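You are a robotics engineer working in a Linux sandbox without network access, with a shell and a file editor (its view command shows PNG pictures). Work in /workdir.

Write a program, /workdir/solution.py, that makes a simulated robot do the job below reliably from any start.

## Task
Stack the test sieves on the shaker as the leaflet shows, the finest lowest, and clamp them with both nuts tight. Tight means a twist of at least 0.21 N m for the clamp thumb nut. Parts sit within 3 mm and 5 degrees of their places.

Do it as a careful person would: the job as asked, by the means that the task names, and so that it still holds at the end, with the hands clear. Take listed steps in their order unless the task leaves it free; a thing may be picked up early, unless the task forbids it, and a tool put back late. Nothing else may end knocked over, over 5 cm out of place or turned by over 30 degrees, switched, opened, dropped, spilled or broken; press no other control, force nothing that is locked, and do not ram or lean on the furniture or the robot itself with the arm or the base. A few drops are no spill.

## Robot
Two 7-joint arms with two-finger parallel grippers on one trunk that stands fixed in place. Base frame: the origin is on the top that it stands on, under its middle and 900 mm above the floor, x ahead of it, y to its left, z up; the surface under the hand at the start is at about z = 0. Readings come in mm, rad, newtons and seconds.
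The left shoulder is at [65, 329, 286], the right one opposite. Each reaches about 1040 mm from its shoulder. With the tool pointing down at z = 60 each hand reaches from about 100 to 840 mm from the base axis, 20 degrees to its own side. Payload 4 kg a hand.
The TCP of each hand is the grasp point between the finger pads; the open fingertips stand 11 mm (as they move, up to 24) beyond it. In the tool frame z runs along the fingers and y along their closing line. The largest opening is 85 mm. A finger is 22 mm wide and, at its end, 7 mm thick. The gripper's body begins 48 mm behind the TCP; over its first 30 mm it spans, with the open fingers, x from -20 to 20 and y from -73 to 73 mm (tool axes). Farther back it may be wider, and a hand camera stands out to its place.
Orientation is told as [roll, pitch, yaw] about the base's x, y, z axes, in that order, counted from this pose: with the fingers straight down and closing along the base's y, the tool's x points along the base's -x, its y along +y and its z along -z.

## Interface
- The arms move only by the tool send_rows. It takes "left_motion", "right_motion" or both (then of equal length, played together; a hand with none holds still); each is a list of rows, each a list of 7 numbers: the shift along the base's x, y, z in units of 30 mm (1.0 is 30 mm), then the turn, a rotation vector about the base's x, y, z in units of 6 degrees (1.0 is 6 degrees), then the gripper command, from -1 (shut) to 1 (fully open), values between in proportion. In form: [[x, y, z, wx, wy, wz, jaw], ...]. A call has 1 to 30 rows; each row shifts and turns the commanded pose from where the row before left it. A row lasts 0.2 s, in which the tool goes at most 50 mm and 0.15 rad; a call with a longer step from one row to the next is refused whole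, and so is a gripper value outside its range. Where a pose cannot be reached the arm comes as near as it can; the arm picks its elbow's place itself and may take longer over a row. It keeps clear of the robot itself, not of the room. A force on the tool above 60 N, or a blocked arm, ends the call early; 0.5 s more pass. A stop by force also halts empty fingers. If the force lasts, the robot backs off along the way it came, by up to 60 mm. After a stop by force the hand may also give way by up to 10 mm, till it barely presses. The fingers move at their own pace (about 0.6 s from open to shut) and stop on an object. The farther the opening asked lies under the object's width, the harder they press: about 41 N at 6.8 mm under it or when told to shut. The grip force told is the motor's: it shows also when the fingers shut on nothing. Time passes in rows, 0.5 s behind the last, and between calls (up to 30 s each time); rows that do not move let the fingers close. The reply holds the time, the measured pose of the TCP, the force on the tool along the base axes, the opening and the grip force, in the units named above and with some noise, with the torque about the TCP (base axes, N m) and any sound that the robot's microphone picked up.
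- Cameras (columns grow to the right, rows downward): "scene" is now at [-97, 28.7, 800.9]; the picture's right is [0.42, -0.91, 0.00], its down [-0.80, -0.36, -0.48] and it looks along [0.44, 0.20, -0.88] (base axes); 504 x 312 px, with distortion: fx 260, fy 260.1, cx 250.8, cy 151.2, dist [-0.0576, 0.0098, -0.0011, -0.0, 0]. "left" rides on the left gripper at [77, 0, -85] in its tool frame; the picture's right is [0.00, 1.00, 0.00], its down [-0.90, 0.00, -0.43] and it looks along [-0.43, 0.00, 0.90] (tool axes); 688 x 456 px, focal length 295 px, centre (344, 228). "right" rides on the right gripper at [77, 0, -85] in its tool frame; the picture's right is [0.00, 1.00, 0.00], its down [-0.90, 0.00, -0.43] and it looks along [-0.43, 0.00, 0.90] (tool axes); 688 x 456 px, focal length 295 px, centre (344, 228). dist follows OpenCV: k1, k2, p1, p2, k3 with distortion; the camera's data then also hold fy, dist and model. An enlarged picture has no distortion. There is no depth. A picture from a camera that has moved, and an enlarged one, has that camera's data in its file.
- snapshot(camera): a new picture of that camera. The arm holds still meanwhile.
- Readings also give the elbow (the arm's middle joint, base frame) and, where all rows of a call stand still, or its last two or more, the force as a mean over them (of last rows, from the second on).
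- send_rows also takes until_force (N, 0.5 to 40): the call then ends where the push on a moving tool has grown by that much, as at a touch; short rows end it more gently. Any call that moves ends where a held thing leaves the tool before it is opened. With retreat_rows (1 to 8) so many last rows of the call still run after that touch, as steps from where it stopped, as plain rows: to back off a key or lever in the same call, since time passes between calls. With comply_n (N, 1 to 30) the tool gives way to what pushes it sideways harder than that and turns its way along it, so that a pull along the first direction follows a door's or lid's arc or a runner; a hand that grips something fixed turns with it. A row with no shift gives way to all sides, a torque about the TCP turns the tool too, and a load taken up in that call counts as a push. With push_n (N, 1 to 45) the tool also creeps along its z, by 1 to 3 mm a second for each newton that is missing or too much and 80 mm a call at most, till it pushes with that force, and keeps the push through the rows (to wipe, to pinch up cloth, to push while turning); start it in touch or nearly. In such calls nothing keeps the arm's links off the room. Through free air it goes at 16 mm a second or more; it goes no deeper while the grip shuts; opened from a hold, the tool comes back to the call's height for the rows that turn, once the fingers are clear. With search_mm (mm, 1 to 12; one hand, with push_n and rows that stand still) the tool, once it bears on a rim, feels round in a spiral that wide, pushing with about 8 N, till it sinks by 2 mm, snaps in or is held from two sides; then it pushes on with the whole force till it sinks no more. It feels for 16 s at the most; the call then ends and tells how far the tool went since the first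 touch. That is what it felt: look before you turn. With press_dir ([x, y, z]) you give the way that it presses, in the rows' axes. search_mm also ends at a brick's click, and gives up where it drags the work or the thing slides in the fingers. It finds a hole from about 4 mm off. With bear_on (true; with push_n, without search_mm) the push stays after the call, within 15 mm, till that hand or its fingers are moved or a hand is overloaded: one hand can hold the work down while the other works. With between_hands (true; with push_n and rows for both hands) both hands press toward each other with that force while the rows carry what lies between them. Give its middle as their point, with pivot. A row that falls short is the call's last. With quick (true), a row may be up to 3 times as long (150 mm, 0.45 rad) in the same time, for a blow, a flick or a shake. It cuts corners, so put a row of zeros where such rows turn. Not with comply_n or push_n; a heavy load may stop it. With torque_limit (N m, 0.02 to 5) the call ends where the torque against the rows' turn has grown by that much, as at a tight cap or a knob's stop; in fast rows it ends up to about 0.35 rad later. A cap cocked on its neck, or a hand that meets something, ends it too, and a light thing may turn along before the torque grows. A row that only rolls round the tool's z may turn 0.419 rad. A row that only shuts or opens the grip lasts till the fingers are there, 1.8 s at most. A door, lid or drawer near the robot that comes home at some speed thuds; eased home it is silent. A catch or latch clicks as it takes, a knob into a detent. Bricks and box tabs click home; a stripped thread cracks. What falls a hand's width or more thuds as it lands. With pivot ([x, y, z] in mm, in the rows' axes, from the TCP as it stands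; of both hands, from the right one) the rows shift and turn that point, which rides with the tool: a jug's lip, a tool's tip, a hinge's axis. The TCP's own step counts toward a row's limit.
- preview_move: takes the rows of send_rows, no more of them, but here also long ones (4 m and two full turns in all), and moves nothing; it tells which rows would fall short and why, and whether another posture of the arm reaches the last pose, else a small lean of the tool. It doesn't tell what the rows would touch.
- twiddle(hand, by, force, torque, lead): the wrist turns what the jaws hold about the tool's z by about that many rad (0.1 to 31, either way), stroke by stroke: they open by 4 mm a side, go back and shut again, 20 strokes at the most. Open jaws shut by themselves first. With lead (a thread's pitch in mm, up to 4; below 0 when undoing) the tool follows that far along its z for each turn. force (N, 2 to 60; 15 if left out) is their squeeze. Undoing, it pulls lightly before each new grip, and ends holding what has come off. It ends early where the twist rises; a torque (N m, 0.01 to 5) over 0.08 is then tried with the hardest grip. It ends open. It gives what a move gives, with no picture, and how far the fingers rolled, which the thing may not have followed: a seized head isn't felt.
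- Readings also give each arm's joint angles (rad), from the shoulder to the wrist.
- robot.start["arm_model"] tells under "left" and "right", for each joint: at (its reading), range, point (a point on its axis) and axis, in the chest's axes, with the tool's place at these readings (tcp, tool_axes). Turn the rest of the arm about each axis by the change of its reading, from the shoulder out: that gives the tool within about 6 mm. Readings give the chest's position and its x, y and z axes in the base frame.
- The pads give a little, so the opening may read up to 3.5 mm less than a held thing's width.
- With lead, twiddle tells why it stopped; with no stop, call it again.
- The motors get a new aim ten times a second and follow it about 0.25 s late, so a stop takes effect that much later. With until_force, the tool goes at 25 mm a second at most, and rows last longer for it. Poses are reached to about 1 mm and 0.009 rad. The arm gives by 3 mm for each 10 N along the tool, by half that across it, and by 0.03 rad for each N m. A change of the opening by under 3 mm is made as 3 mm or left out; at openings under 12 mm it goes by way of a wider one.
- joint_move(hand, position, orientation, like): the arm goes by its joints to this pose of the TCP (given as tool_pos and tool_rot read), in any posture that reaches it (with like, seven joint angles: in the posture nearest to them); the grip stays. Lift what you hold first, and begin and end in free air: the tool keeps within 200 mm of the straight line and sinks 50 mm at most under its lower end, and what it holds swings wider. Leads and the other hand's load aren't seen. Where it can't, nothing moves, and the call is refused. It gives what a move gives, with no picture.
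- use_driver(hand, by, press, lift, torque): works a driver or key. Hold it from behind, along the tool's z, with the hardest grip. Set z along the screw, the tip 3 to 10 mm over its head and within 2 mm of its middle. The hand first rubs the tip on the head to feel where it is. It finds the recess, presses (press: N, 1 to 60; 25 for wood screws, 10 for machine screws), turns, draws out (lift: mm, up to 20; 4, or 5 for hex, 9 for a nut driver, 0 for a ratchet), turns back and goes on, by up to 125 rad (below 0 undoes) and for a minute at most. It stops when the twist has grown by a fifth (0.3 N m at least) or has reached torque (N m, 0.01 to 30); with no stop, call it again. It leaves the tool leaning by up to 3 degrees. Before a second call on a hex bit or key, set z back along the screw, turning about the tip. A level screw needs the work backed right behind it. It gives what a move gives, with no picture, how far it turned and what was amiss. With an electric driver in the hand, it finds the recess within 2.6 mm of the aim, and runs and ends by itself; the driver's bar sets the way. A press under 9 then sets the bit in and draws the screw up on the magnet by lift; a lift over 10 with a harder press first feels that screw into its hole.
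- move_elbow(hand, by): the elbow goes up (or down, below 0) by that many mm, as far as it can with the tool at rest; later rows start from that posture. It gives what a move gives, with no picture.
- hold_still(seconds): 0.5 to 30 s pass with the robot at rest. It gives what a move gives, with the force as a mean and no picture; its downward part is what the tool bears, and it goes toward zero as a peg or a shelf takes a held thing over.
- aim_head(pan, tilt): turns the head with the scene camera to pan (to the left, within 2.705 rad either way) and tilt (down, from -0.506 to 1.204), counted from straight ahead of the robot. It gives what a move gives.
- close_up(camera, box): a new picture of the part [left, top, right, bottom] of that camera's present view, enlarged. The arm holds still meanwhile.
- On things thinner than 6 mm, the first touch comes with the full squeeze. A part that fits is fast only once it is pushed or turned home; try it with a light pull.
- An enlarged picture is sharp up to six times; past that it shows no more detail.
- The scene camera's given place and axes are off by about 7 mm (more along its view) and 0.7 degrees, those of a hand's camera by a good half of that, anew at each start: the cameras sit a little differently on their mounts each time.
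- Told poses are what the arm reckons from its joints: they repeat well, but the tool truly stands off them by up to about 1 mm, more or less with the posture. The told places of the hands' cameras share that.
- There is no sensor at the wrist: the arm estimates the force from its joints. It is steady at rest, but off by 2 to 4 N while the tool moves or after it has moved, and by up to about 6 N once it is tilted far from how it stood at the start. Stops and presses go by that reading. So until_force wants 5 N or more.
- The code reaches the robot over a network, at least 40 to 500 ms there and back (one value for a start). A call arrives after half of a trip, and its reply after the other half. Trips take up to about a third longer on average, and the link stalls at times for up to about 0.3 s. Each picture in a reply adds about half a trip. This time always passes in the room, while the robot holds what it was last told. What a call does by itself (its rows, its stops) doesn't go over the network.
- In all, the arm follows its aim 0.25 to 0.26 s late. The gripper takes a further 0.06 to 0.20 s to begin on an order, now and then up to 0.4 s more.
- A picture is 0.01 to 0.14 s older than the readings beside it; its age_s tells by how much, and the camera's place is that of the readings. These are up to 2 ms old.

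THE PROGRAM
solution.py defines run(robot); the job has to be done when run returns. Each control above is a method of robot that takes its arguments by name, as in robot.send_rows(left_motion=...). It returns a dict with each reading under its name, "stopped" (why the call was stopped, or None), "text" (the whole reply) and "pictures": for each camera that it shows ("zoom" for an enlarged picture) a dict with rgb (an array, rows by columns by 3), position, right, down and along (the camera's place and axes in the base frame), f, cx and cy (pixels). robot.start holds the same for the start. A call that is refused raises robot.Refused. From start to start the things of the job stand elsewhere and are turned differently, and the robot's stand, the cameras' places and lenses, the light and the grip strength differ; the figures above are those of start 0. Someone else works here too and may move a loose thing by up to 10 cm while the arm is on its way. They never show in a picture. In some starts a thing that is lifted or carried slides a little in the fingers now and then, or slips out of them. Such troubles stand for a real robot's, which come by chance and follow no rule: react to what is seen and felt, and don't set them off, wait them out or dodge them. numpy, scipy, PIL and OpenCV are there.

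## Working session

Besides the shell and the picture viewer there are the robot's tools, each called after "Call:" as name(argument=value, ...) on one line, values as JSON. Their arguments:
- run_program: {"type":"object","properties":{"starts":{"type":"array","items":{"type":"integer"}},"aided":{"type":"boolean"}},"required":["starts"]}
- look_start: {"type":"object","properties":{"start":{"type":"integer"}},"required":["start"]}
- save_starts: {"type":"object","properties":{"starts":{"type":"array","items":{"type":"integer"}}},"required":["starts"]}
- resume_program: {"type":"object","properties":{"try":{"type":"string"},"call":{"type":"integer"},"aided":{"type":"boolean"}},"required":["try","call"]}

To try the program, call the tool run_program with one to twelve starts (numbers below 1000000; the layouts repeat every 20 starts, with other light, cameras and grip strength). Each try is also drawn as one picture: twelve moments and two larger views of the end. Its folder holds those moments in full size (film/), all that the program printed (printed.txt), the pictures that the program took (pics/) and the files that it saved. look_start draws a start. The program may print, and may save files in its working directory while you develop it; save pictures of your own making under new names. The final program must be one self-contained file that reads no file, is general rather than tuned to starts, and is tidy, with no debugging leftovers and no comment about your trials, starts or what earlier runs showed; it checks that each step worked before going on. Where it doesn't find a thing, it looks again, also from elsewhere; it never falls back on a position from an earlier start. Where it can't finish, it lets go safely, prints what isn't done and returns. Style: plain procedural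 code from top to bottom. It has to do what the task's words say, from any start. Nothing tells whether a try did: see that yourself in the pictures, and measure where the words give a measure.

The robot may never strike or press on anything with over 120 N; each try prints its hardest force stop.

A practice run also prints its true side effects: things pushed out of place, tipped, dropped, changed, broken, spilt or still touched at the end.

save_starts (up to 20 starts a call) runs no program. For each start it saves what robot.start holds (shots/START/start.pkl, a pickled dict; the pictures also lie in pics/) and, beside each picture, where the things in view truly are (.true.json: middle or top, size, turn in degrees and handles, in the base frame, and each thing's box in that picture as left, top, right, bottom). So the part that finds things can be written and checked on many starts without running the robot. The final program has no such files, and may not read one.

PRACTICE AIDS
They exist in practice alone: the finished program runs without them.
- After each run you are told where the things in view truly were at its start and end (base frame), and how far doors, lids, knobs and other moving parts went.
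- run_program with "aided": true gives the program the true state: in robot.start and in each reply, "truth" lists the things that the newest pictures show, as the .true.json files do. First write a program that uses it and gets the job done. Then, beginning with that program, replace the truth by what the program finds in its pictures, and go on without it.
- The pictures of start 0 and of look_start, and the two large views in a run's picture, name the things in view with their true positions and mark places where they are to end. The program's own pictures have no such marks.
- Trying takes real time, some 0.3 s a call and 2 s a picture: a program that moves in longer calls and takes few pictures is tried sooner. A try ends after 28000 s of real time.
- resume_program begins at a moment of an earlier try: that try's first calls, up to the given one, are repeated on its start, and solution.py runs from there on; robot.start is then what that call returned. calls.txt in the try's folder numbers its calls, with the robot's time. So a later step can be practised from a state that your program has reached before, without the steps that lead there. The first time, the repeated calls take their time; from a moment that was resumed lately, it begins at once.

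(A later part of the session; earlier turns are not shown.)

View /workdir/dev/m.png

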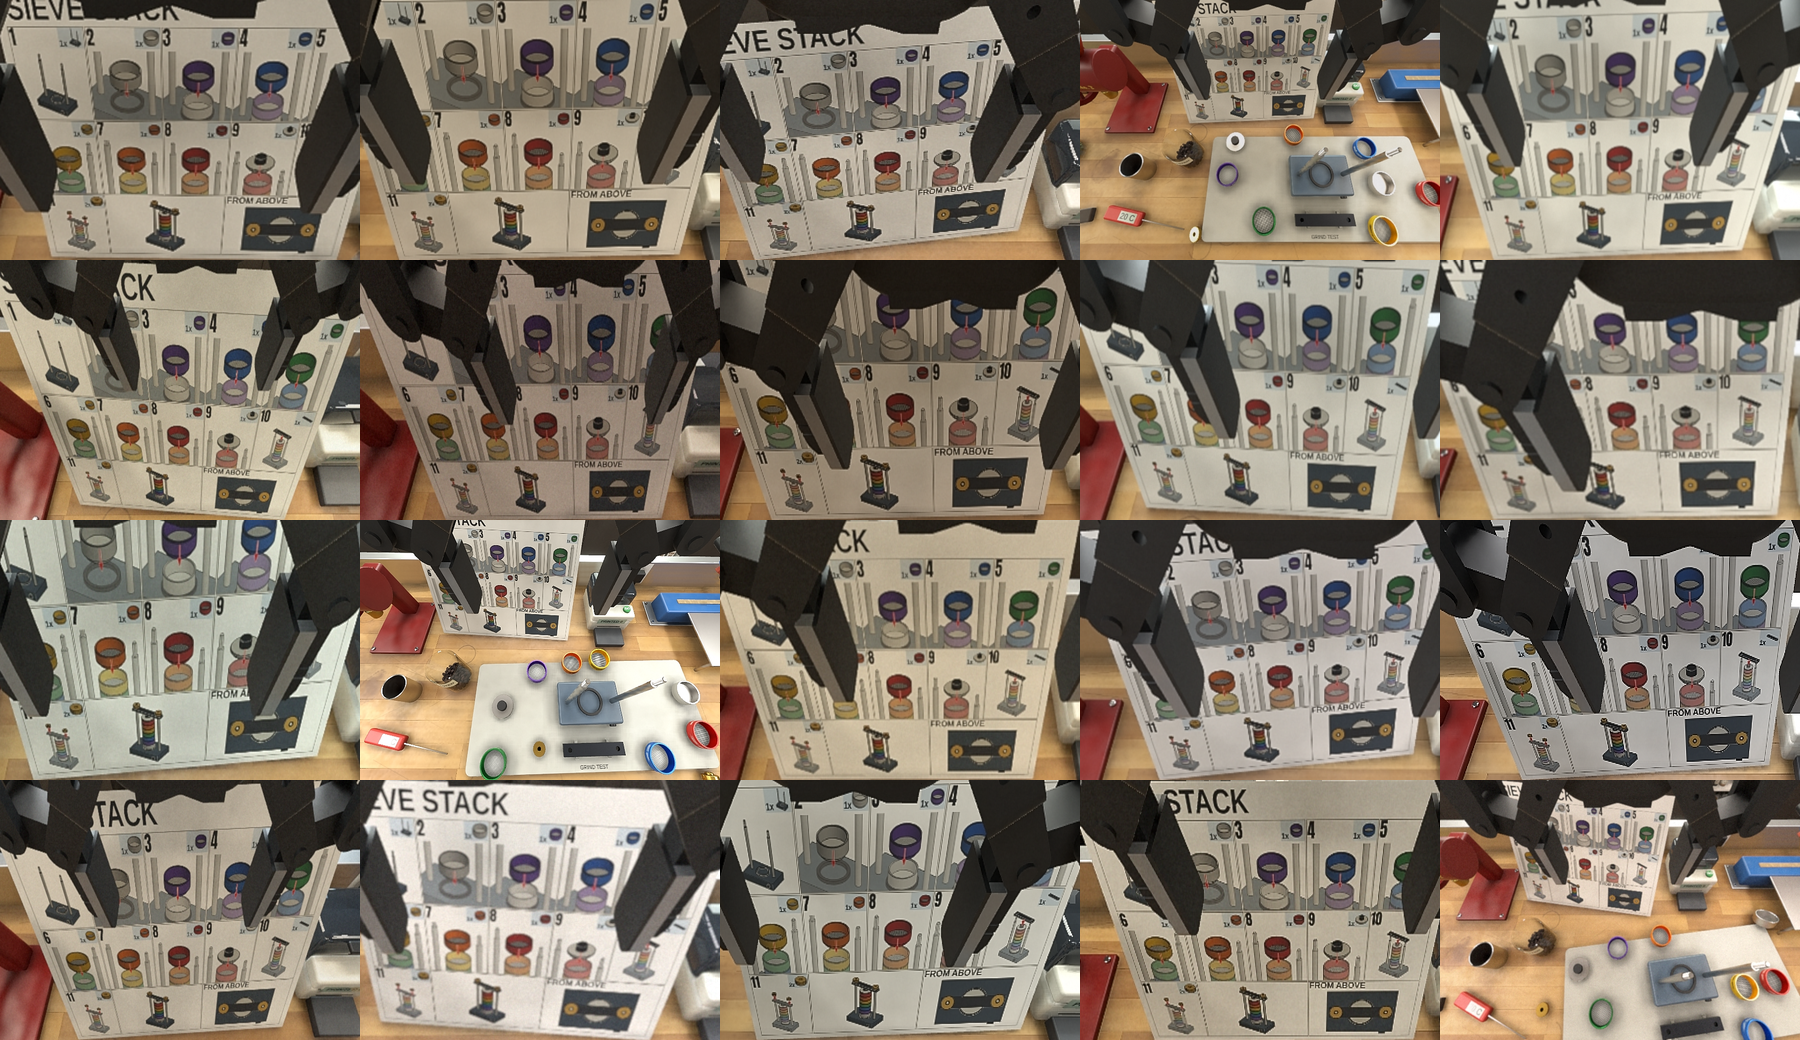

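View /workdir/dev/m2.png

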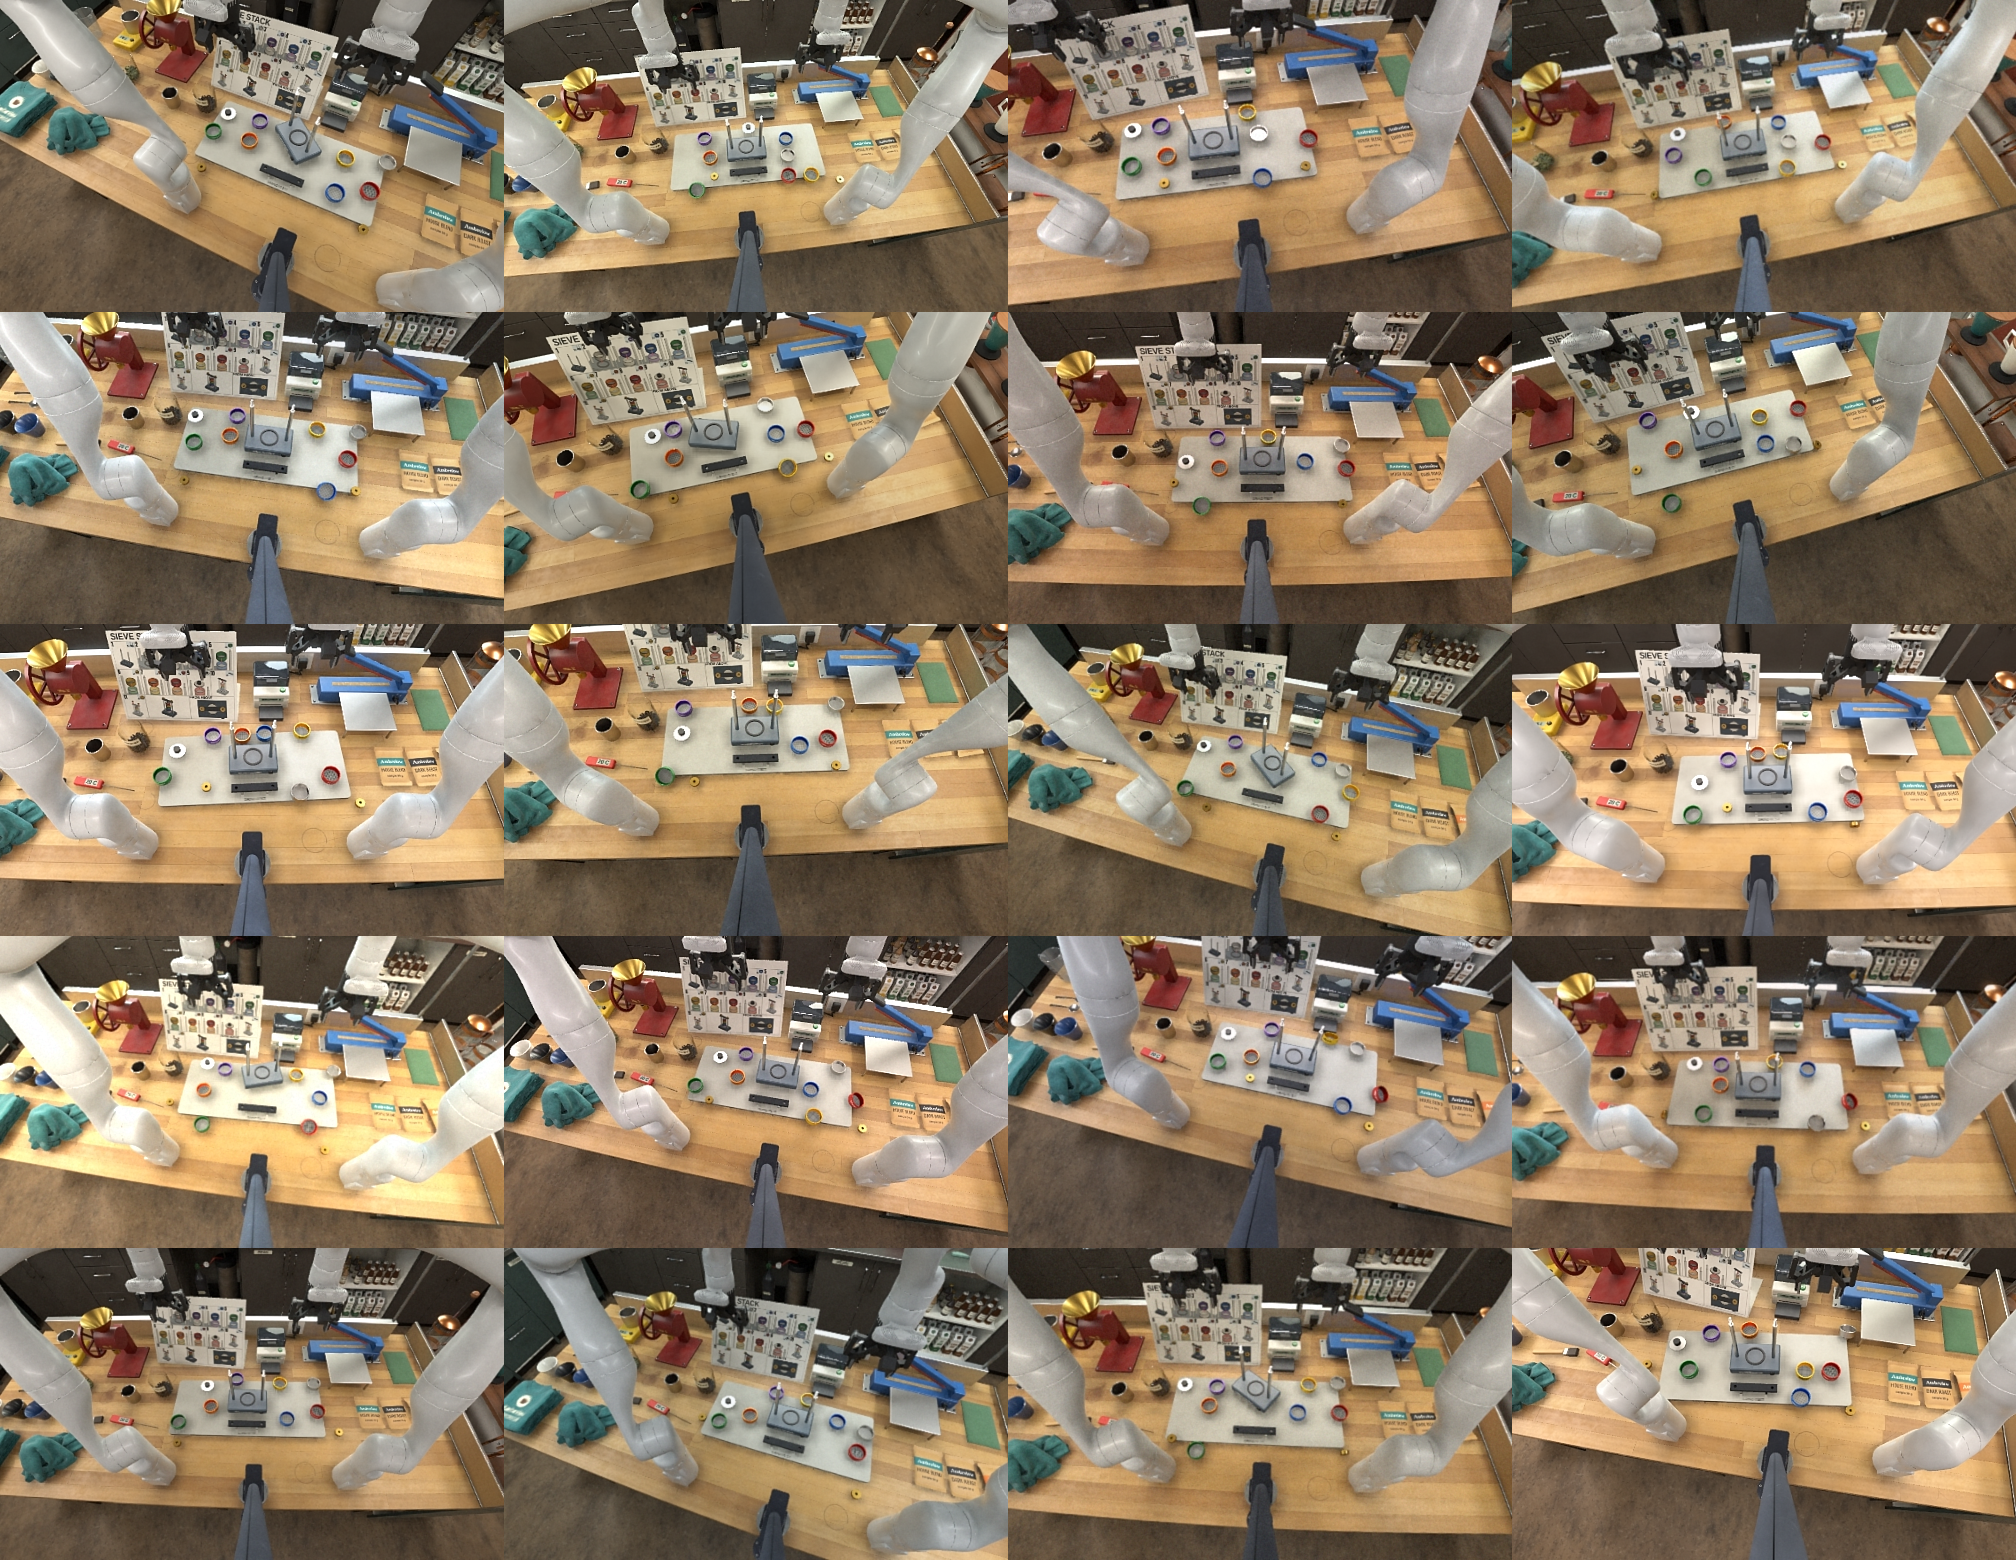

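```bash
cd /workdir; cat > dev/base.py <<'E'
import numpy as np, pickle, time
from scipy.spatial.transform import Rotation as Rot
R0=np.diag([-1.,1,-1])
class Arm:
    def __init__(s,robot,side):
        s.r=robot;s.side=side
    def pose(s,st):
        return np.array(st[s.side+'_tool_pos']),Rot.from_euler('xyz',st[s.side+'_tool_rot']).as_matrix()@R0
ST={}
def pose(side):
    st=ST['last']
    return np.array(st[side+'_tool_pos'],float),Rot.from_euler('xyz',st[side+'_tool_rot']).as_matrix()@R0
def ori(roll=0,pitch=0,yaw=0):
    return Rot.from_euler('xyz',[roll,pitch,yaw],degrees=True).as_matrix()@R0
def go(robot,side,p,R,jaw=1,step=40,**kw):
    p0,Rc=pose(side)
    d=np.array(p,float)-p0; w=Rot.from_matrix(R@Rc.T).as_rotvec()
    n=int(max(1,np.ceil(np.linalg.norm(d)/step),np.ceil(np.linalg.norm(w)/0.13)))
    row=[*(d/n/30),*(np.degrees(w)/n/6),jaw]
    while n>0:
        k=min(n,30);n-=k
        t=time.time()
        r=robot.send_rows(**{side+'_motion':[[float(v) for v in row]]*k},**kw)
        ST['last']=r
        print(side,'go',np.round(p,1),'->',r[side+'_tool_pos'],r[side+'_tool_rot'],r[side+'_contact_force'],r[side+'_opening'],r['stopped'],list(r['pictures']),r['time'],round(time.time()-t,2))
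        if r['stopped']: break
    return r
E
cat dev/base.py > solution.py; cat >> solution.py <<'E'
def run(robot):
    ST['last']=robot.start
    out=[]
    def snap(c,boxes=()):
        r=robot.snapshot(camera=c); out.append(r)
        for b in boxes:
            r=robot.close_up(camera=c,box=b); out.append(r)
            print({k:(v if k!='rgb' else v.shape) for k,v in r['pictures']['zoom'].items()})
    r=go(robot,'right',[300,-150,330],ori())
    print(r['text']); print(r.keys())
    r=go(robot,'left',[350,330,330],ori())
    snap('scene',[[200,100,300,200]])
    go(robot,'right',[300,-60,150],ori())
    snap('right',[[244,50,444,250]])
    go(robot,'right',[290,-60,150],ori(0,-25,90))
    snap('right',[[194,50,494,350]])
    go(robot,'right',[350,-80,250],ori(0,-45,90))
    snap('right',[[194,0,494,300]])
    go(robot,'right',[300,-150,330],ori())
    go(robot,'left',[260,238,150],ori())
    snap('left',[[244,50,444,250]])
    go(robot,'left',[300,300,150],ori(0,-20,0))
    snap('left',[[194,50,494,350]])
    pickle.dump(out,open('out.pkl','wb'))
E
```

```text
(no output)
```

Call:
run_program(starts=[2], aided=true)

```text
start 2: the program ran to its end; ended at 24 s after 20 calls; force stops 0; side effects: none; picture: runs/002_start2/film.png
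truly, at the start (base frame, mm): sieve shaker middle [350.0, 80.0, 123.0], turned -90.0 degrees; catch pan middle [363.0, -66.0, 25.0], turned -75.0 degrees; test sieve middle [439.0, 252.0, 25.0], turned -55.0 degrees; test sieve middle [211.0, -57.0, 25.0], turned 17.0 degrees; test sieve middle [303.0, 340.0, 25.0], turned 97.0 degrees; test sieve middle [452.0, -39.0, 25.0], turned 32.0 degrees; test sieve middle [323.0, 230.0, 25.0], turned -10.0 degrees; test sieve middle [327.0, -223.0, 25.0], turned -167.0 degrees; sieve lid middle [440.0, 349.0, 24.0], turned -108.0 degrees; clamp bar middle [250.0, 80.0, 25.0], turned -90.0 degrees; clamp thumb nut middle [235.0, 238.0, 20.0], turned -32.0 degrees; clamp thumb nut middle [235.0, -195.0, 20.0], turned -90.0 degrees; print key middle [593.0, -60.0, 79.0], slid to -0.0 (shut 0.0, open 3.0); label printer cover middle [661.0, -20.0, 91.0], turned to -0.0 degrees (shut 0.0, open 95.0); sieve stack leaflet middle [636.0, 309.0, 133.0], turned -83.0 degrees; roasted bean jar middle [410.0, 450.0, 50.0], turned -90.0 degrees
truly, at the end (base frame, mm): sieve shaker middle [350.0, 80.0, 123.0], turned -90.0 degrees; catch pan middle [363.0, -66.0, 25.0], turned -75.0 degrees; test sieve middle [439.0, 252.0, 25.0], turned -55.0 degrees; test sieve middle [211.0, -57.0, 25.0], turned 17.0 degrees; test sieve middle [303.0, 340.0, 25.0], turned 97.0 degrees; test sieve middle [452.0, -39.0, 25.0], turned 32.0 degrees; test sieve middle [323.0, 230.0, 25.0], turned -10.0 degrees; test sieve middle [327.0, -223.0, 25.0], turned -167.0 degrees; sieve lid middle [440.0, 349.0, 24.0], turned -108.0 degrees; clamp bar middle [250.0, 80.0, 25.0], turned -90.0 degrees; clamp thumb nut middle [235.0, 238.0, 20.0], turned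 -32.0 degrees; clamp thumb nut middle [235.0, -195.0, 20.0], turned -90.0 degrees; sieve board middle [335.0, 80.0, 10.0], turned -90.0 degrees; roasted bean jar middle [410.0, 450.0, 50.0], turned -90.0 degrees; cup of grounds middle [370.0, 580.0, 33.0], turned -90.0 degrees; sieve stack leaflet middle [636.0, 309.0, 133.0], turned -83.0 degrees
truly, parts that move: print key slides from 0 (shut) to 3 (open) mm: -0 at the start, -0 to -0 on the way, -0 at the end; label printer cover turns from 0 (shut) to 95 (open) degrees: -0 at the start, -0 to -0 on the way, -0 at the end
 'right_opening', 'right_gripper_force', 'right_joint angles', 'right_elbow', "right joints allow a turn about the tool's z of", 'chest position', 'chest axes', 'head pan, tilt', 'truth', 'pictures'])
left go [350 330 330] -> [350.2, 330.1, 330.2] [0.002, -0.002, 0.0] [1.9, -1.5, -0.1] 85.3 None [] 3.3 1.27
{'position': array([-93.2,  -8.5, 799.1]), 'right': array([-0.1261, -0.992 ,  0.    ]), 'down': array([-0.8812,  0.112 , -0.4594]), 'along': array([ 0.4557, -0.0579, -0.8883]), 'f': 869.6, 'cx': 254.4, 'cy': 160.0, 'age_s': 0.02, 'rgb': (313, 504, 3)}
right go [300 -60 150] -> [300.3, -59.6, 149.7] [-0.002, 0.002, 0.002] [-0.5, 1.1, 0.4] 85.3 None [] 6.3 1.72
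{'position': array([223. , -60.1, 233.9]), 'right': array([-1.e-03,  1.e+00, -5.e-04]), 'down': array([0.9029, 0.0011, 0.4298]), 'along': array([ 4.298e-01, -1.000e-04, -9.029e-01]), 'f': 672.4, 'cx': 344.0, 'cy': 405.8, 'age_s': 0.042, 'rgb': (456, 688, 3)}
right go [290 -60 150] -> [289.9, -60.4, 150.8] [-0.002, -0.44, 1.571] [-2.5, 0.1, -0.3] 85.3 None [] 10.9 2.78
{'position': array([ 289.2, -165.8,  193.7]), 'right': array([-1.0e+00,  2.5e-03, -3.0e-04]), 'down': array([0.0013, 0.6345, 0.7729]), 'along': array([ 0.0021,  0.7729, -0.6345]), 'f': 448.3, 'cx': 344.0, 'cy': 270.6, 'age_s': 0.019, 'rgb': (456, 688, 3)}
right go [350 -80 250] -> [349.8, -80.1, 250.0] [0.007, -0.782, 1.564] [-2.5, 1.6, -2.6] 85.3 None [] 13.4 1.29
{'position': array([ 348.8, -194.1,  254.8]), 'right': array([-1.   ,  0.004,  0.004]), 'down': array([0.005 , 0.3389, 0.9408]), 'along': array([ 0.0024,  0.9408, -0.3389]), 'f': 448.3, 'cx': 344.0, 'cy': 346.6, 'age_s': 0.025, 'rgb': (456, 688, 3)}
right go [ 300 -150  330] -> [298.9, -149.6, 329.8] [0.002, -0.002, 0.0] [-1.4, 0.0, -1.8] 85.3 None [] 18.2 2.93
left go [260 238 150] -> [259.8, 237.7, 149.9] [0.005, 0.0, 0.0] [1.8, -0.3, 0.9] 85.3 None [] 20.2 1.7
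{'position': array([182.6, 237.8, 234.2]), 'right': array([8.e-04, 1.e+00, 4.e-04]), 'down': array([ 9.029e-01, -9.000e-04,  4.299e-01]), 'along': array([ 0.4299, -0.    , -0.9029]), 'f': 672.4, 'cx': 344.0, 'cy': 405.8, 'age_s': 0.017, 'rgb': (456, 688, 3)}
left go [300 300 150] -> [277.7, 263.6, 150.2] [-0.004, -0.139, 0.001] [-0.4, -0.8, -0.1] 85.3 None [] 22.6 1.15
{'position': array([189.3, 263.6, 222.9]), 'right': array([-0.0012,  1.    , -0.0022]), 'down': array([0.8344, 0.0022, 0.5512]), 'along': array([ 0.5512, -0.0011, -0.8344]), 'f': 448.3, 'cx': 344.0, 'cy': 270.6, 'age_s': 0.021, 'rgb': (456, 688, 3)}
```

```bash
cd /workdir; ls -R runs/002_start2; cat runs/002_start2/printed.txt | head -40; cat runs/002_start2/calls.txt
```

```text
runs/002_start2:
calls.txt
film
film.png
out.pkl
pics
printed.txt
solution.py

runs/002_start2/film:
00_0s.png
01_0s.png
02_4s.png
03_4s.png
04_11s.png
05_11s.png
06_18s.png
07_18s.png
08_23s.png
09_23s.png
10_24s.png
11_24s.png

runs/002_start2/pics:
000_left.json
000_left.png
000_right.json
000_right.png
000_scene.json
000_scene.png
003_scene.json
003_scene.png
004_zoom.json
004_zoom.png
006_right.json
006_right.png
007_zoom.json
007_zoom.png
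010_right.json
010_right.png
011_zoom.json
011_zoom.png
013_right.json
013_right.png
014_zoom.json
014_zoom.png
018_left.json
018_left.png
019_zoom.json
019_zoom.png
021_left.json
021_left.png
022_zoom.json
022_zoom.png
right go [ 300 -150  330] -> [299.7, -150.4, 329.6] [0.002, -0.004, 0.0] [-0.3, 0.3, -0.7] 85.3 None [] 1.7 1.39
time: 1.7
left_tool_pos: [431.1, 331.0, 362.1]
left_tool_rot: [0.0, 0.0, 0.0]
left_contact_force: [-0.1, 0.1, -0.1]
left_torque: [-0.04, -0.03, 0.01]
left_opening: 85.3
left_gripper_force: 0.0
left_joint angles: [2.161, -0.738, 1.269, 1.557, 0.717, 1.784, 2.334]
left_elbow: [223.2, 555.8, 601.0]
right_tool_pos: [299.7, -150.4, 329.6]
right_tool_rot: [0.002, -0.004, 0.0]
right_contact_force: [-0.3, 0.3, -0.7]
right_torque: [-0.15, 0.04, 0.07]
right_opening: 85.3
right_gripper_force: 0.1
right_joint angles: [0.211, -0.01, -0.419, 1.796, -0.003, 1.351, 2.512]
right_elbow: [53.9, -337.0, 707.0]
right joints allow a turn about the tool's z of: [5.411, -0.524]
chest position: [0.0, 0.1, 285.6]
chest axes: [[1.0, 0.0, 0.0], [0.0, 1.0, 0.0], [0.0, 0.0, 1.0]]
head pan, tilt: [-0.126, 1.094]
dict_keys(['stopped', 'text', 'time', 'left_tool_pos', 'left_tool_rot', 'left_contact_force', 'left_torque', 'left_opening', 'left_gripper_force', 'left_joint angles', 'left_elbow', 'right_tool_pos', 'right_tool_rot', 'right_contact_force', 'right_torque', 'right_opening', 'right_gripper_force', 'right_joint angles', 'right_elbow', "right joints allow a turn about the tool's z of", 'chest position', 'chest axes', 'head pan, tilt', 'truth', 'pictures'])
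left go [350 330 330] -> [350.2, 330.1, 330.2] [0.002, -0.002, 0.0] [1.9, -1.5, -0.1] 85.3 None [] 3.3 1.27
{'position': array([-93.2,  -8.5, 799.1]), 'right': array([-0.1261, -0.992 ,  0.    ]), 'down': array([-0.8812,  0.112 , -0.4594]), 'along': array([ 0.4557, -0.0579, -0.8883]), 'f': 869.6, 'cx': 254.4, 'cy': 160.0, 'age_s': 0.02, 'rgb': (313, 504, 3)}
right go [300 -60 150] -> [300.3, -59.6, 149.7] [-0.002, 0.002, 0.002] [-0.5, 1.1, 0.4] 85.3 None [] 6.3 1.72
{'position': array([223. , -60.1, 233.9]), 'right': array([-1.e-03,  1.e+00, -5.e-04]), 'down': array([0.9029, 0.0011, 0.4298]), 'along': array([ 4.298e-01, -1.000e-04, -9.029e-01]), 'f': 672.4, 'cx': 344.0, 'cy': 405.8, 'age_s': 0.042, 'rgb': (456, 688, 3)}
right go [290 -60 150] -> [289.9, -60.4, 150.8] [-0.002, -0.44, 1.571] [-2.5, 0.1, -0.3] 85.3 None [] 10.9 2.78
{'position': array([ 289.2, -165.8,  193.7]), 'right': array([-1.0e+00,  2.5e-03, -3.0e-04]), 'down': array([0.0013, 0.6345, 0.7729]), 'along': array([ 0.0021,  0.7729, -0.6345]), 'f': 448.3, 'cx': 344.0, 'cy': 270.6, 'age_s': 0.019, 'rgb': (456, 688, 3)}
right go [350 -80 250] -> [349.8, -80.1, 250.0] [0.007, -0.782, 1.564] [-2.5, 1.6, -2.6] 85.3 None [] 13.4 1.29
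{'position': array([ 348.8, -194.1,  254.8]), 'right': array([-1.   ,  0.004,  0.004]), 'down': array([0.005 , 0.3389, 0.9408]), 'along': array([ 0.0024,  0.9408, -0.3389]), 'f': 448.3, 'cx': 344.0, 'cy': 346.6, 'age_s': 0.025, 'rgb': (456, 688, 3)}
right go [ 300 -150  330] -> [298.9, -149.6, 329.8] [0.002, -0.002, 0.0] [-1.4, 0.0, -1.8] 85.3 None [] 18.2 2.93
left go [260 238 150] -> [259.8, 237.7, 149.9] [0.005, 0.0, 0.0] [1.8, -0.3, 0.9] 85.3 None [] 20.2 1.7
{'position': array([182.6, 237.8, 234.2]), 'right': array([8.e-04, 1.e+00, 4.e-04]), 'down': array([ 9.029e-01, -9.000e-04,  4.299e-01]), 'along': array([ 0.4299, -0.    , -0.9029]), 'f': 672.4, 'cx': 344.0, 'cy': 405.8, 'age_s': 0.017, 'rgb': (456, 688, 3)}
left go [300 300 150] -> [277.7, 263.6, 150.2] [-0.004, -0.139, 0.001] [-0.4, -0.8, -0.1] 85.3 None [] 22.6 1.15
{'position': array([189.3, 263.6, 222.9]), 'right': array([-0.0012,  1.    , -0.0022]), 'down': array([0.8344, 0.0022, 0.5512]), 'along': array([ 0.5512, -0.0011, -0.8344]), 'f': 448.3, 'cx': 344.0, 'cy': 270.6, 'age_s': 0.021, 'rgb': (456, 688, 3)}
1 1.7 s send_rows
2 3.3 s send_rows
3 3.6 s snapshot
4 4.1 s close_up
5 6.3 s send_rows
6 6.8 s snapshot
7 7.2 s close_up
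8 10.9 s send_rows
9 11.2 s snapshot
10 11.7 s close_up
11 13.4 s send_rows
12 13.8 s snapshot
13 14.3 s close_up
14 18.2 s send_rows
15 20.2 s send_rows
16 20.5 s snapshot
17 21.1 s close_up
18 22.6 s send_rows
19 22.9 s snapshot
20 23.4 s close_up
```

View /workdir/runs/002_start2/film.png

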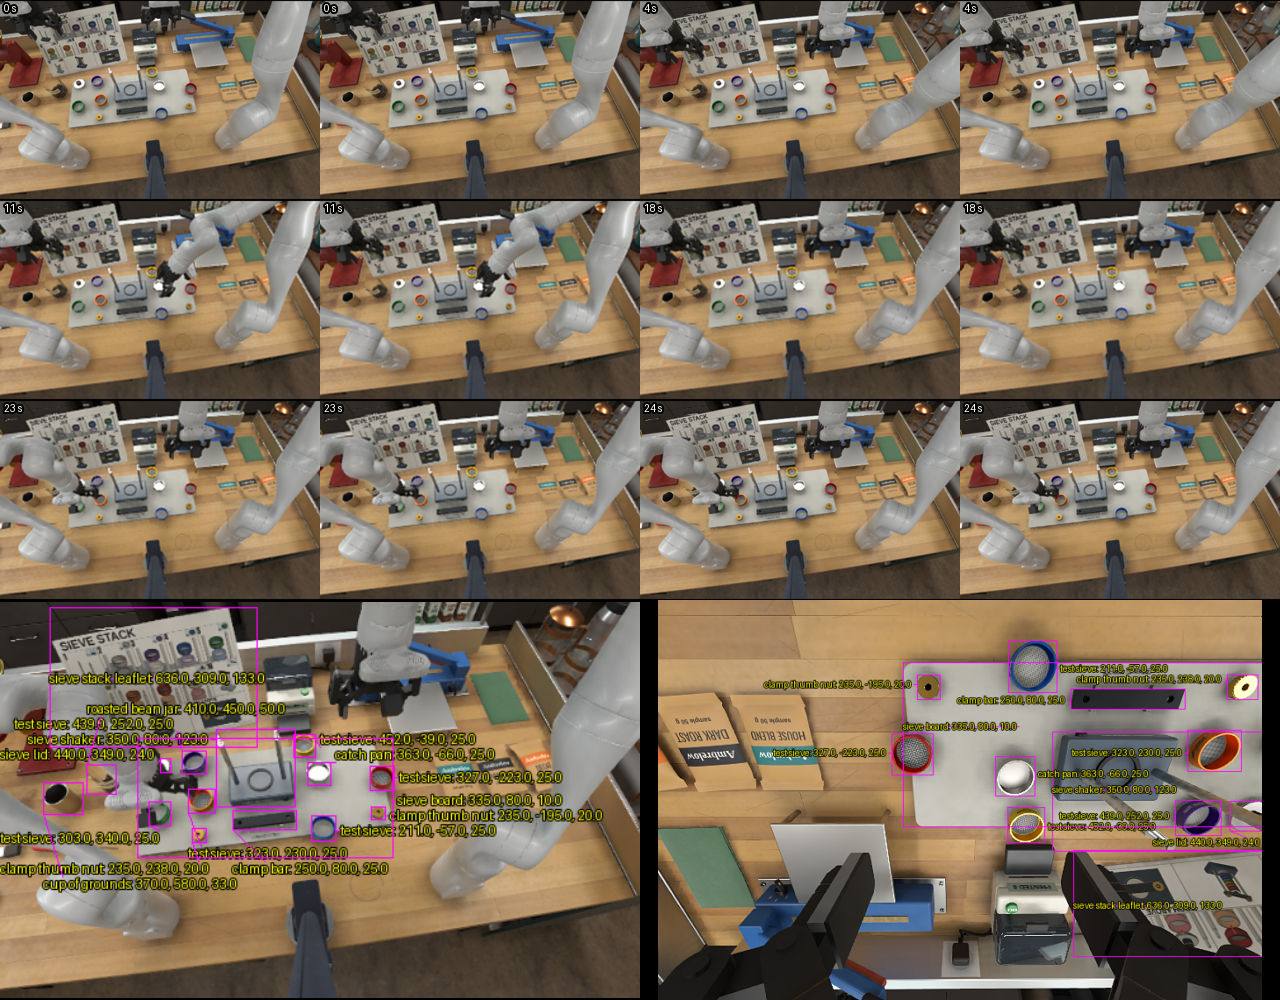

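```bash
cd /workdir; cat > dev/mont.py <<'E'
import sys
from PIL import Image
def mont(files,out,cols=2,scale=1.0):
    ims=[Image.open(f).convert('RGB') if isinstance(f,str) else Image.fromarray(f) for f in files]
    ims=[i.resize((int(i.width*scale),int(i.height*scale)),Image.LANCZOS) for i in ims]
    w=max(i.width for i in ims);h=max(i.height for i in ims)
    W=Image.new('RGB',(w*cols,h*((len(ims)+cols-1)//cols)))
    for k,i in enumerate(ims): W.paste(i,((k%cols)*w,(k//cols)*h))
    W.save(out)
if __name__=='__main__':
    mont(sys.argv[4:],sys.argv[1],int(sys.argv[2]),float(sys.argv[3]))
E
cd runs/002_start2/pics; python3 ../../../dev/mont.py /workdir/dev/m.png 2 1.0 007_zoom.png 011_zoom.png 013_right.png 014_zoom.png 019_zoom.png 022_zoom.png
```

```text
(no output)
```

View /workdir/dev/m.png

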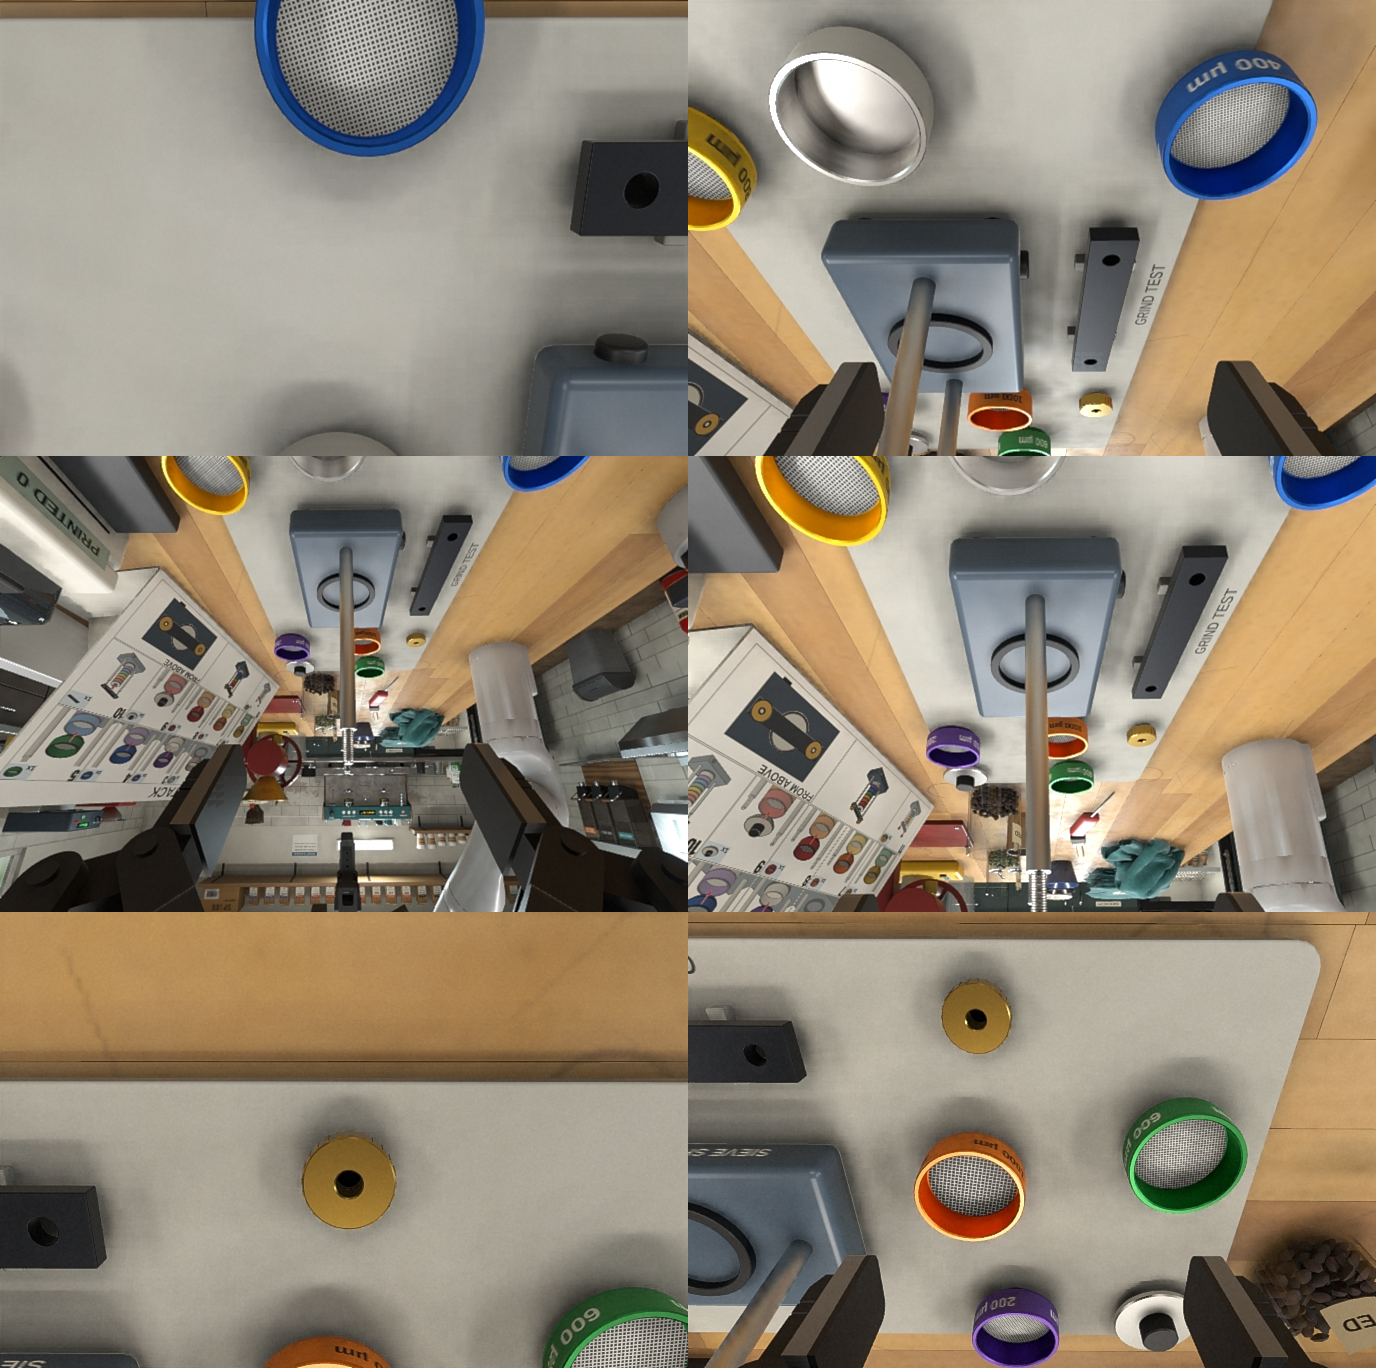

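```bash
cd /workdir; cat dev/base.py > solution.py; cat >> solution.py <<'E'
def run(robot):
    ST['last']=robot.start
    def snap(c,boxes=()):
        r=robot.snapshot(camera=c); print('SNAP',c,r['left_tool_pos'],r['left_tool_rot'],r['right_tool_pos'],r['right_tool_rot'],r['right_opening'])
        for b in boxes:
            r=robot.close_up(camera=c,box=b)
    def jm(side,p,rot):
        try:
            r=robot.joint_move(hand=side,position=p,orientation=list(np.radians(rot))); ST['last']=r
            print('JM',side,r[side+'_tool_pos'],r[side+'_tool_rot'],r[side+'_joint angles'],r['stopped'],r['time'])
        except robot.Refused as e: print('refused',e)
    go(robot,'left',[400,330,420],ori())
    go(robot,'right',[363,-100,330],ori())
    go(robot,'right',[363,-66,130],ori(0,0,0))
    go(robot,'right',[363,-66,32],ori(0,0,0))
    r=robot.send_rows(right_motion=[[0,0,0,0,0,0,-1]]); print(r['text']); ST['last']=r
    snap('right')
    go(robot,'right',[363,-66,130],ori(0,0,0),-1)
    snap('right')
    go(robot,'right',[363,-120,330],ori(0,0,0),-1)
    go(robot,'left',[363,200,440],ori(0,-64.6,-90))
    snap('left',[[244,150,444,300]])
    go(robot,'right',[363,-120,330],ori(0,0,90),-1)
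    snap('left')
    go(robot,'right',[363,-120,330],ori(0,0,45),-1)
    snap('left')
    go(robot,'right',[363,-60,415],ori(0,0,90),-1)
    snap('left',[[294,170,394,240]])
    go(robot,'right',[363,-60,415],ori(0,-60,90),-1)
    snap('left',[[294,170,394,240]])
    go(robot,'right',[363,-120,330],ori(0,0,0),-1)
    go(robot,'right',[363,-66,130],ori(0,0,0),-1)
    go(robot,'right',[363,-66,32.5],ori(0,0,0),-1)
    r=robot.send_rows(right_motion=[[0,0,0,0,0,0,1]]);ST['last']=r
    go(robot,'right',[363,-66,130],ori(0,0,0),1)
    go(robot,'right',[452,-39,130],ori(0,0,0),1)
    go(robot,'right',[452,-39,32],ori(0,0,0),1)
    r=robot.send_rows(right_motion=[[0,0,0,0,0,0,-1]]); print(r['text']); ST['last']=r
    go(robot,'right',[452,-39,130],ori(0,0,0),-1)
    snap('right')
    go(robot,'right',[363,-120,330],ori(0,0,0),-1)
    go(robot,'right',[363,-60,415],ori(0,0,90),-1)
    snap('left',[[294,170,394,240]])
    go(robot,'right',[363,-60,415],ori(0,-60,90),-1)
    snap('left',[[294,170,394,240]])
E
```

```text
(no output)
```

Call:
run_program(starts=[2], aided=true)

```text
start 2: the program crashed; ended at 9 s after 6 calls; force stops 0; side effects: sieve board is still touched; picture: runs/003_start2/film.png
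truly, at the start (base frame, mm): sieve shaker middle [350.0, 80.0, 123.0], turned -90.0 degrees; catch pan middle [363.0, -66.0, 25.0], turned -75.0 degrees; test sieve middle [439.0, 252.0, 25.0], turned -55.0 degrees; test sieve middle [211.0, -57.0, 25.0], turned 17.0 degrees; test sieve middle [303.0, 340.0, 25.0], turned 97.0 degrees; test sieve middle [452.0, -39.0, 25.0], turned 32.0 degrees; test sieve middle [323.0, 230.0, 25.0], turned -10.0 degrees; test sieve middle [327.0, -223.0, 25.0], turned -167.0 degrees; sieve lid middle [440.0, 349.0, 24.0], turned -108.0 degrees; clamp bar middle [250.0, 80.0, 25.0], turned -90.0 degrees; clamp thumb nut middle [235.0, 238.0, 20.0], turned -32.0 degrees; clamp thumb nut middle [235.0, -195.0, 20.0], turned -90.0 degrees; print key middle [593.0, -60.0, 79.0], slid to -0.0 (shut 0.0, open 3.0); label printer cover middle [661.0, -20.0, 91.0], turned to -0.0 degrees (shut 0.0, open 95.0); sieve stack leaflet middle [636.0, 309.0, 133.0], turned -83.0 degrees; roasted bean jar middle [410.0, 450.0, 50.0], turned -90.0 degrees
truly, at the end (base frame, mm): sieve shaker middle [350.0, 80.0, 123.0], turned -90.0 degrees; catch pan middle [288.0, -123.0, 25.0], turned -75.0 degrees; test sieve middle [439.0, 252.0, 25.0], turned -55.0 degrees; test sieve middle [211.0, -57.0, 25.0], turned 17.0 degrees; test sieve middle [303.0, 340.0, 25.0], turned 97.0 degrees; test sieve middle [452.0, -39.0, 25.0], turned 32.0 degrees; test sieve middle [323.0, 230.0, 25.0], turned -10.0 degrees; test sieve middle [327.0, -223.0, 25.0], turned -167.0 degrees; sieve lid middle [440.0, 349.0, 24.0], turned -108.0 degrees; clamp bar middle [250.0, 80.0, 25.0], turned -90.0 degrees; clamp thumb nut middle [235.0, 238.0, 20.0], turned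 -32.0 degrees; clamp thumb nut middle [235.0, -195.0, 20.0], turned -90.0 degrees; sieve board middle [335.0, 80.0, 10.0], turned -90.0 degrees; print key middle [593.0, -60.0, 79.0], slid to -0.0 (shut 0.0, open 3.0); label printer middle [610.0, -20.0, 51.0], turned -90.0 degrees; label printer cover middle [661.0, -20.0, 91.0], turned to -0.0 degrees (shut 0.0, open 95.0)
truly, parts that move: print key slides from 0 (shut) to 3 (open) mm: -0 at the start, -0 to -0 on the way, -0 at the end; label printer cover turns from 0 (shut) to 95 (open) degrees: -0 at the start, -0 to -0 on the way, -0 at the end; sealer jaw turns from -24 (shut) to 0 (open) degrees: -24 at the start, -24 to -24 on the way, -24 at the end
left go [400 330 420] -> [400.2, 329.9, 419.7] [0.0, -0.002, 0.0] [0.7, 0.5, -0.1] 85.3 None [] 1.1 1.03
right go [ 363 -100  330] -> [362.5, -99.9, 330.0] [0.0, -0.002, 0.002] [-0.9, 1.1, -0.1] 85.3 None [] 2.7 1.34
right go [363 -66 130] -> [363.0, -66.2, 129.9] [0.0, 0.002, 0.002] [-1.7, 0.1, -0.8] 85.3 None [] 4.9 1.91
right go [363 -66  32] -> [363.3, -66.4, 32.0] [0.0, 0.002, -0.001] [-0.6, 1.3, -0.1] 85.3 None [] 6.5 2.27
time: 8.5
left_tool_pos: [400.2, 329.8, 420.1]
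left_tool_rot: [0.002, 0.0, 0.0]
left_contact_force: [1.2, 0.6, -0.1]
left_mean force: [1.32, 0.54, -0.09]
left_torque: [-0.03, 0.14, -0.14]
left_opening: 85.3
left_gripper_force: 0.0
left_joint angles: [2.068, -0.614, 1.208, 1.457, 0.6, 1.873, 2.407]
left_elbow: [182.1, 534.0, 633.1]
right_tool_pos: [363.8, -65.5, 35.8]
right_tool_rot: [0.002, 0.0, -0.009]
right_contact_force: [-1.5, -0.1, 7.7]
right_mean force: [-1.02, 0.34, 5.42]
right_torque: [-0.26, -0.08, 0.11]
right_opening: 0.0
right_gripper_force: 23.7
right_joint angles: [0.518, 0.67, -0.278, 1.993, 0.347, 0.522, 2.093]
right_elbow: [289.0, -206.0, 617.2]
right joints allow a turn about the tool's z of: [6.283, -1.745]
chest position: [0.0, 0.1, 285.6]
chest axes: [[1.0, 0.0, 0.0001], [0.0, 1.0, 0.0], [-0.0001, 0.0, 1.0]]
head pan, tilt: [-0.126, 1.094]
Traceback (most recent call last):
  File "solution.py", line 44, in run
    snap('right')
    ~~~~^^^^^^^^^
  File "solution.py", line 31, in snap
    r=robot.snapshot(camera=c); print('SNAP',c,r['left_tool_pos'],r['left_tool_rot'],r['right_tool_pos'],r['right_tool_rot'],r['right_opening'])
                                               ~^^^^^^^^^^^^^^^^^
KeyError: 'left_tool_pos'
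```

```bash
cd /workdir; python3 - <<'E'
s=open('solution.py').read()
s=s.replace("r=robot.snapshot(camera=c); print('SNAP',c,r['left_tool_pos'],r['left_tool_rot'],r['right_tool_pos'],r['right_tool_rot'],r['right_opening'])","q=robot.snapshot(camera=c); r=ST['last']; ST['truth']=q['truth']; print('SNAP',c,q.keys(),r['left_tool_pos'],r['left_tool_rot'],r['right_tool_pos'],r['right_tool_rot'],r['right_opening'])")
s=s.replace("""    go(robot,'right',[363,-66,32],ori(0,0,0))
""","""    snap('scene'); print(ST['truth'])
    T=ST['truth']; T=T['things'] if isinstance(T,dict) else T
    P=[t['centre'] for t in T if t['name']=='catch pan'][0]
    go(robot,'right',[P[0],P[1],130],ori(0,0,0))
    go(robot,'right',[P[0],P[1],42],ori(0,0,0))
""").replace("""    go(robot,'right',[363,-66,130],ori(0,0,0),-1)
    snap""","""    go(robot,'right',[P[0],P[1],130],ori(0,0,0),-1)
    snap""").replace("[363,-66,32.5]","[363,-66,42.5]").replace("[452,-39,32]","[452,-39,42]")
open('solution.py','w').write(s)
E
```

```text
(no output)
```

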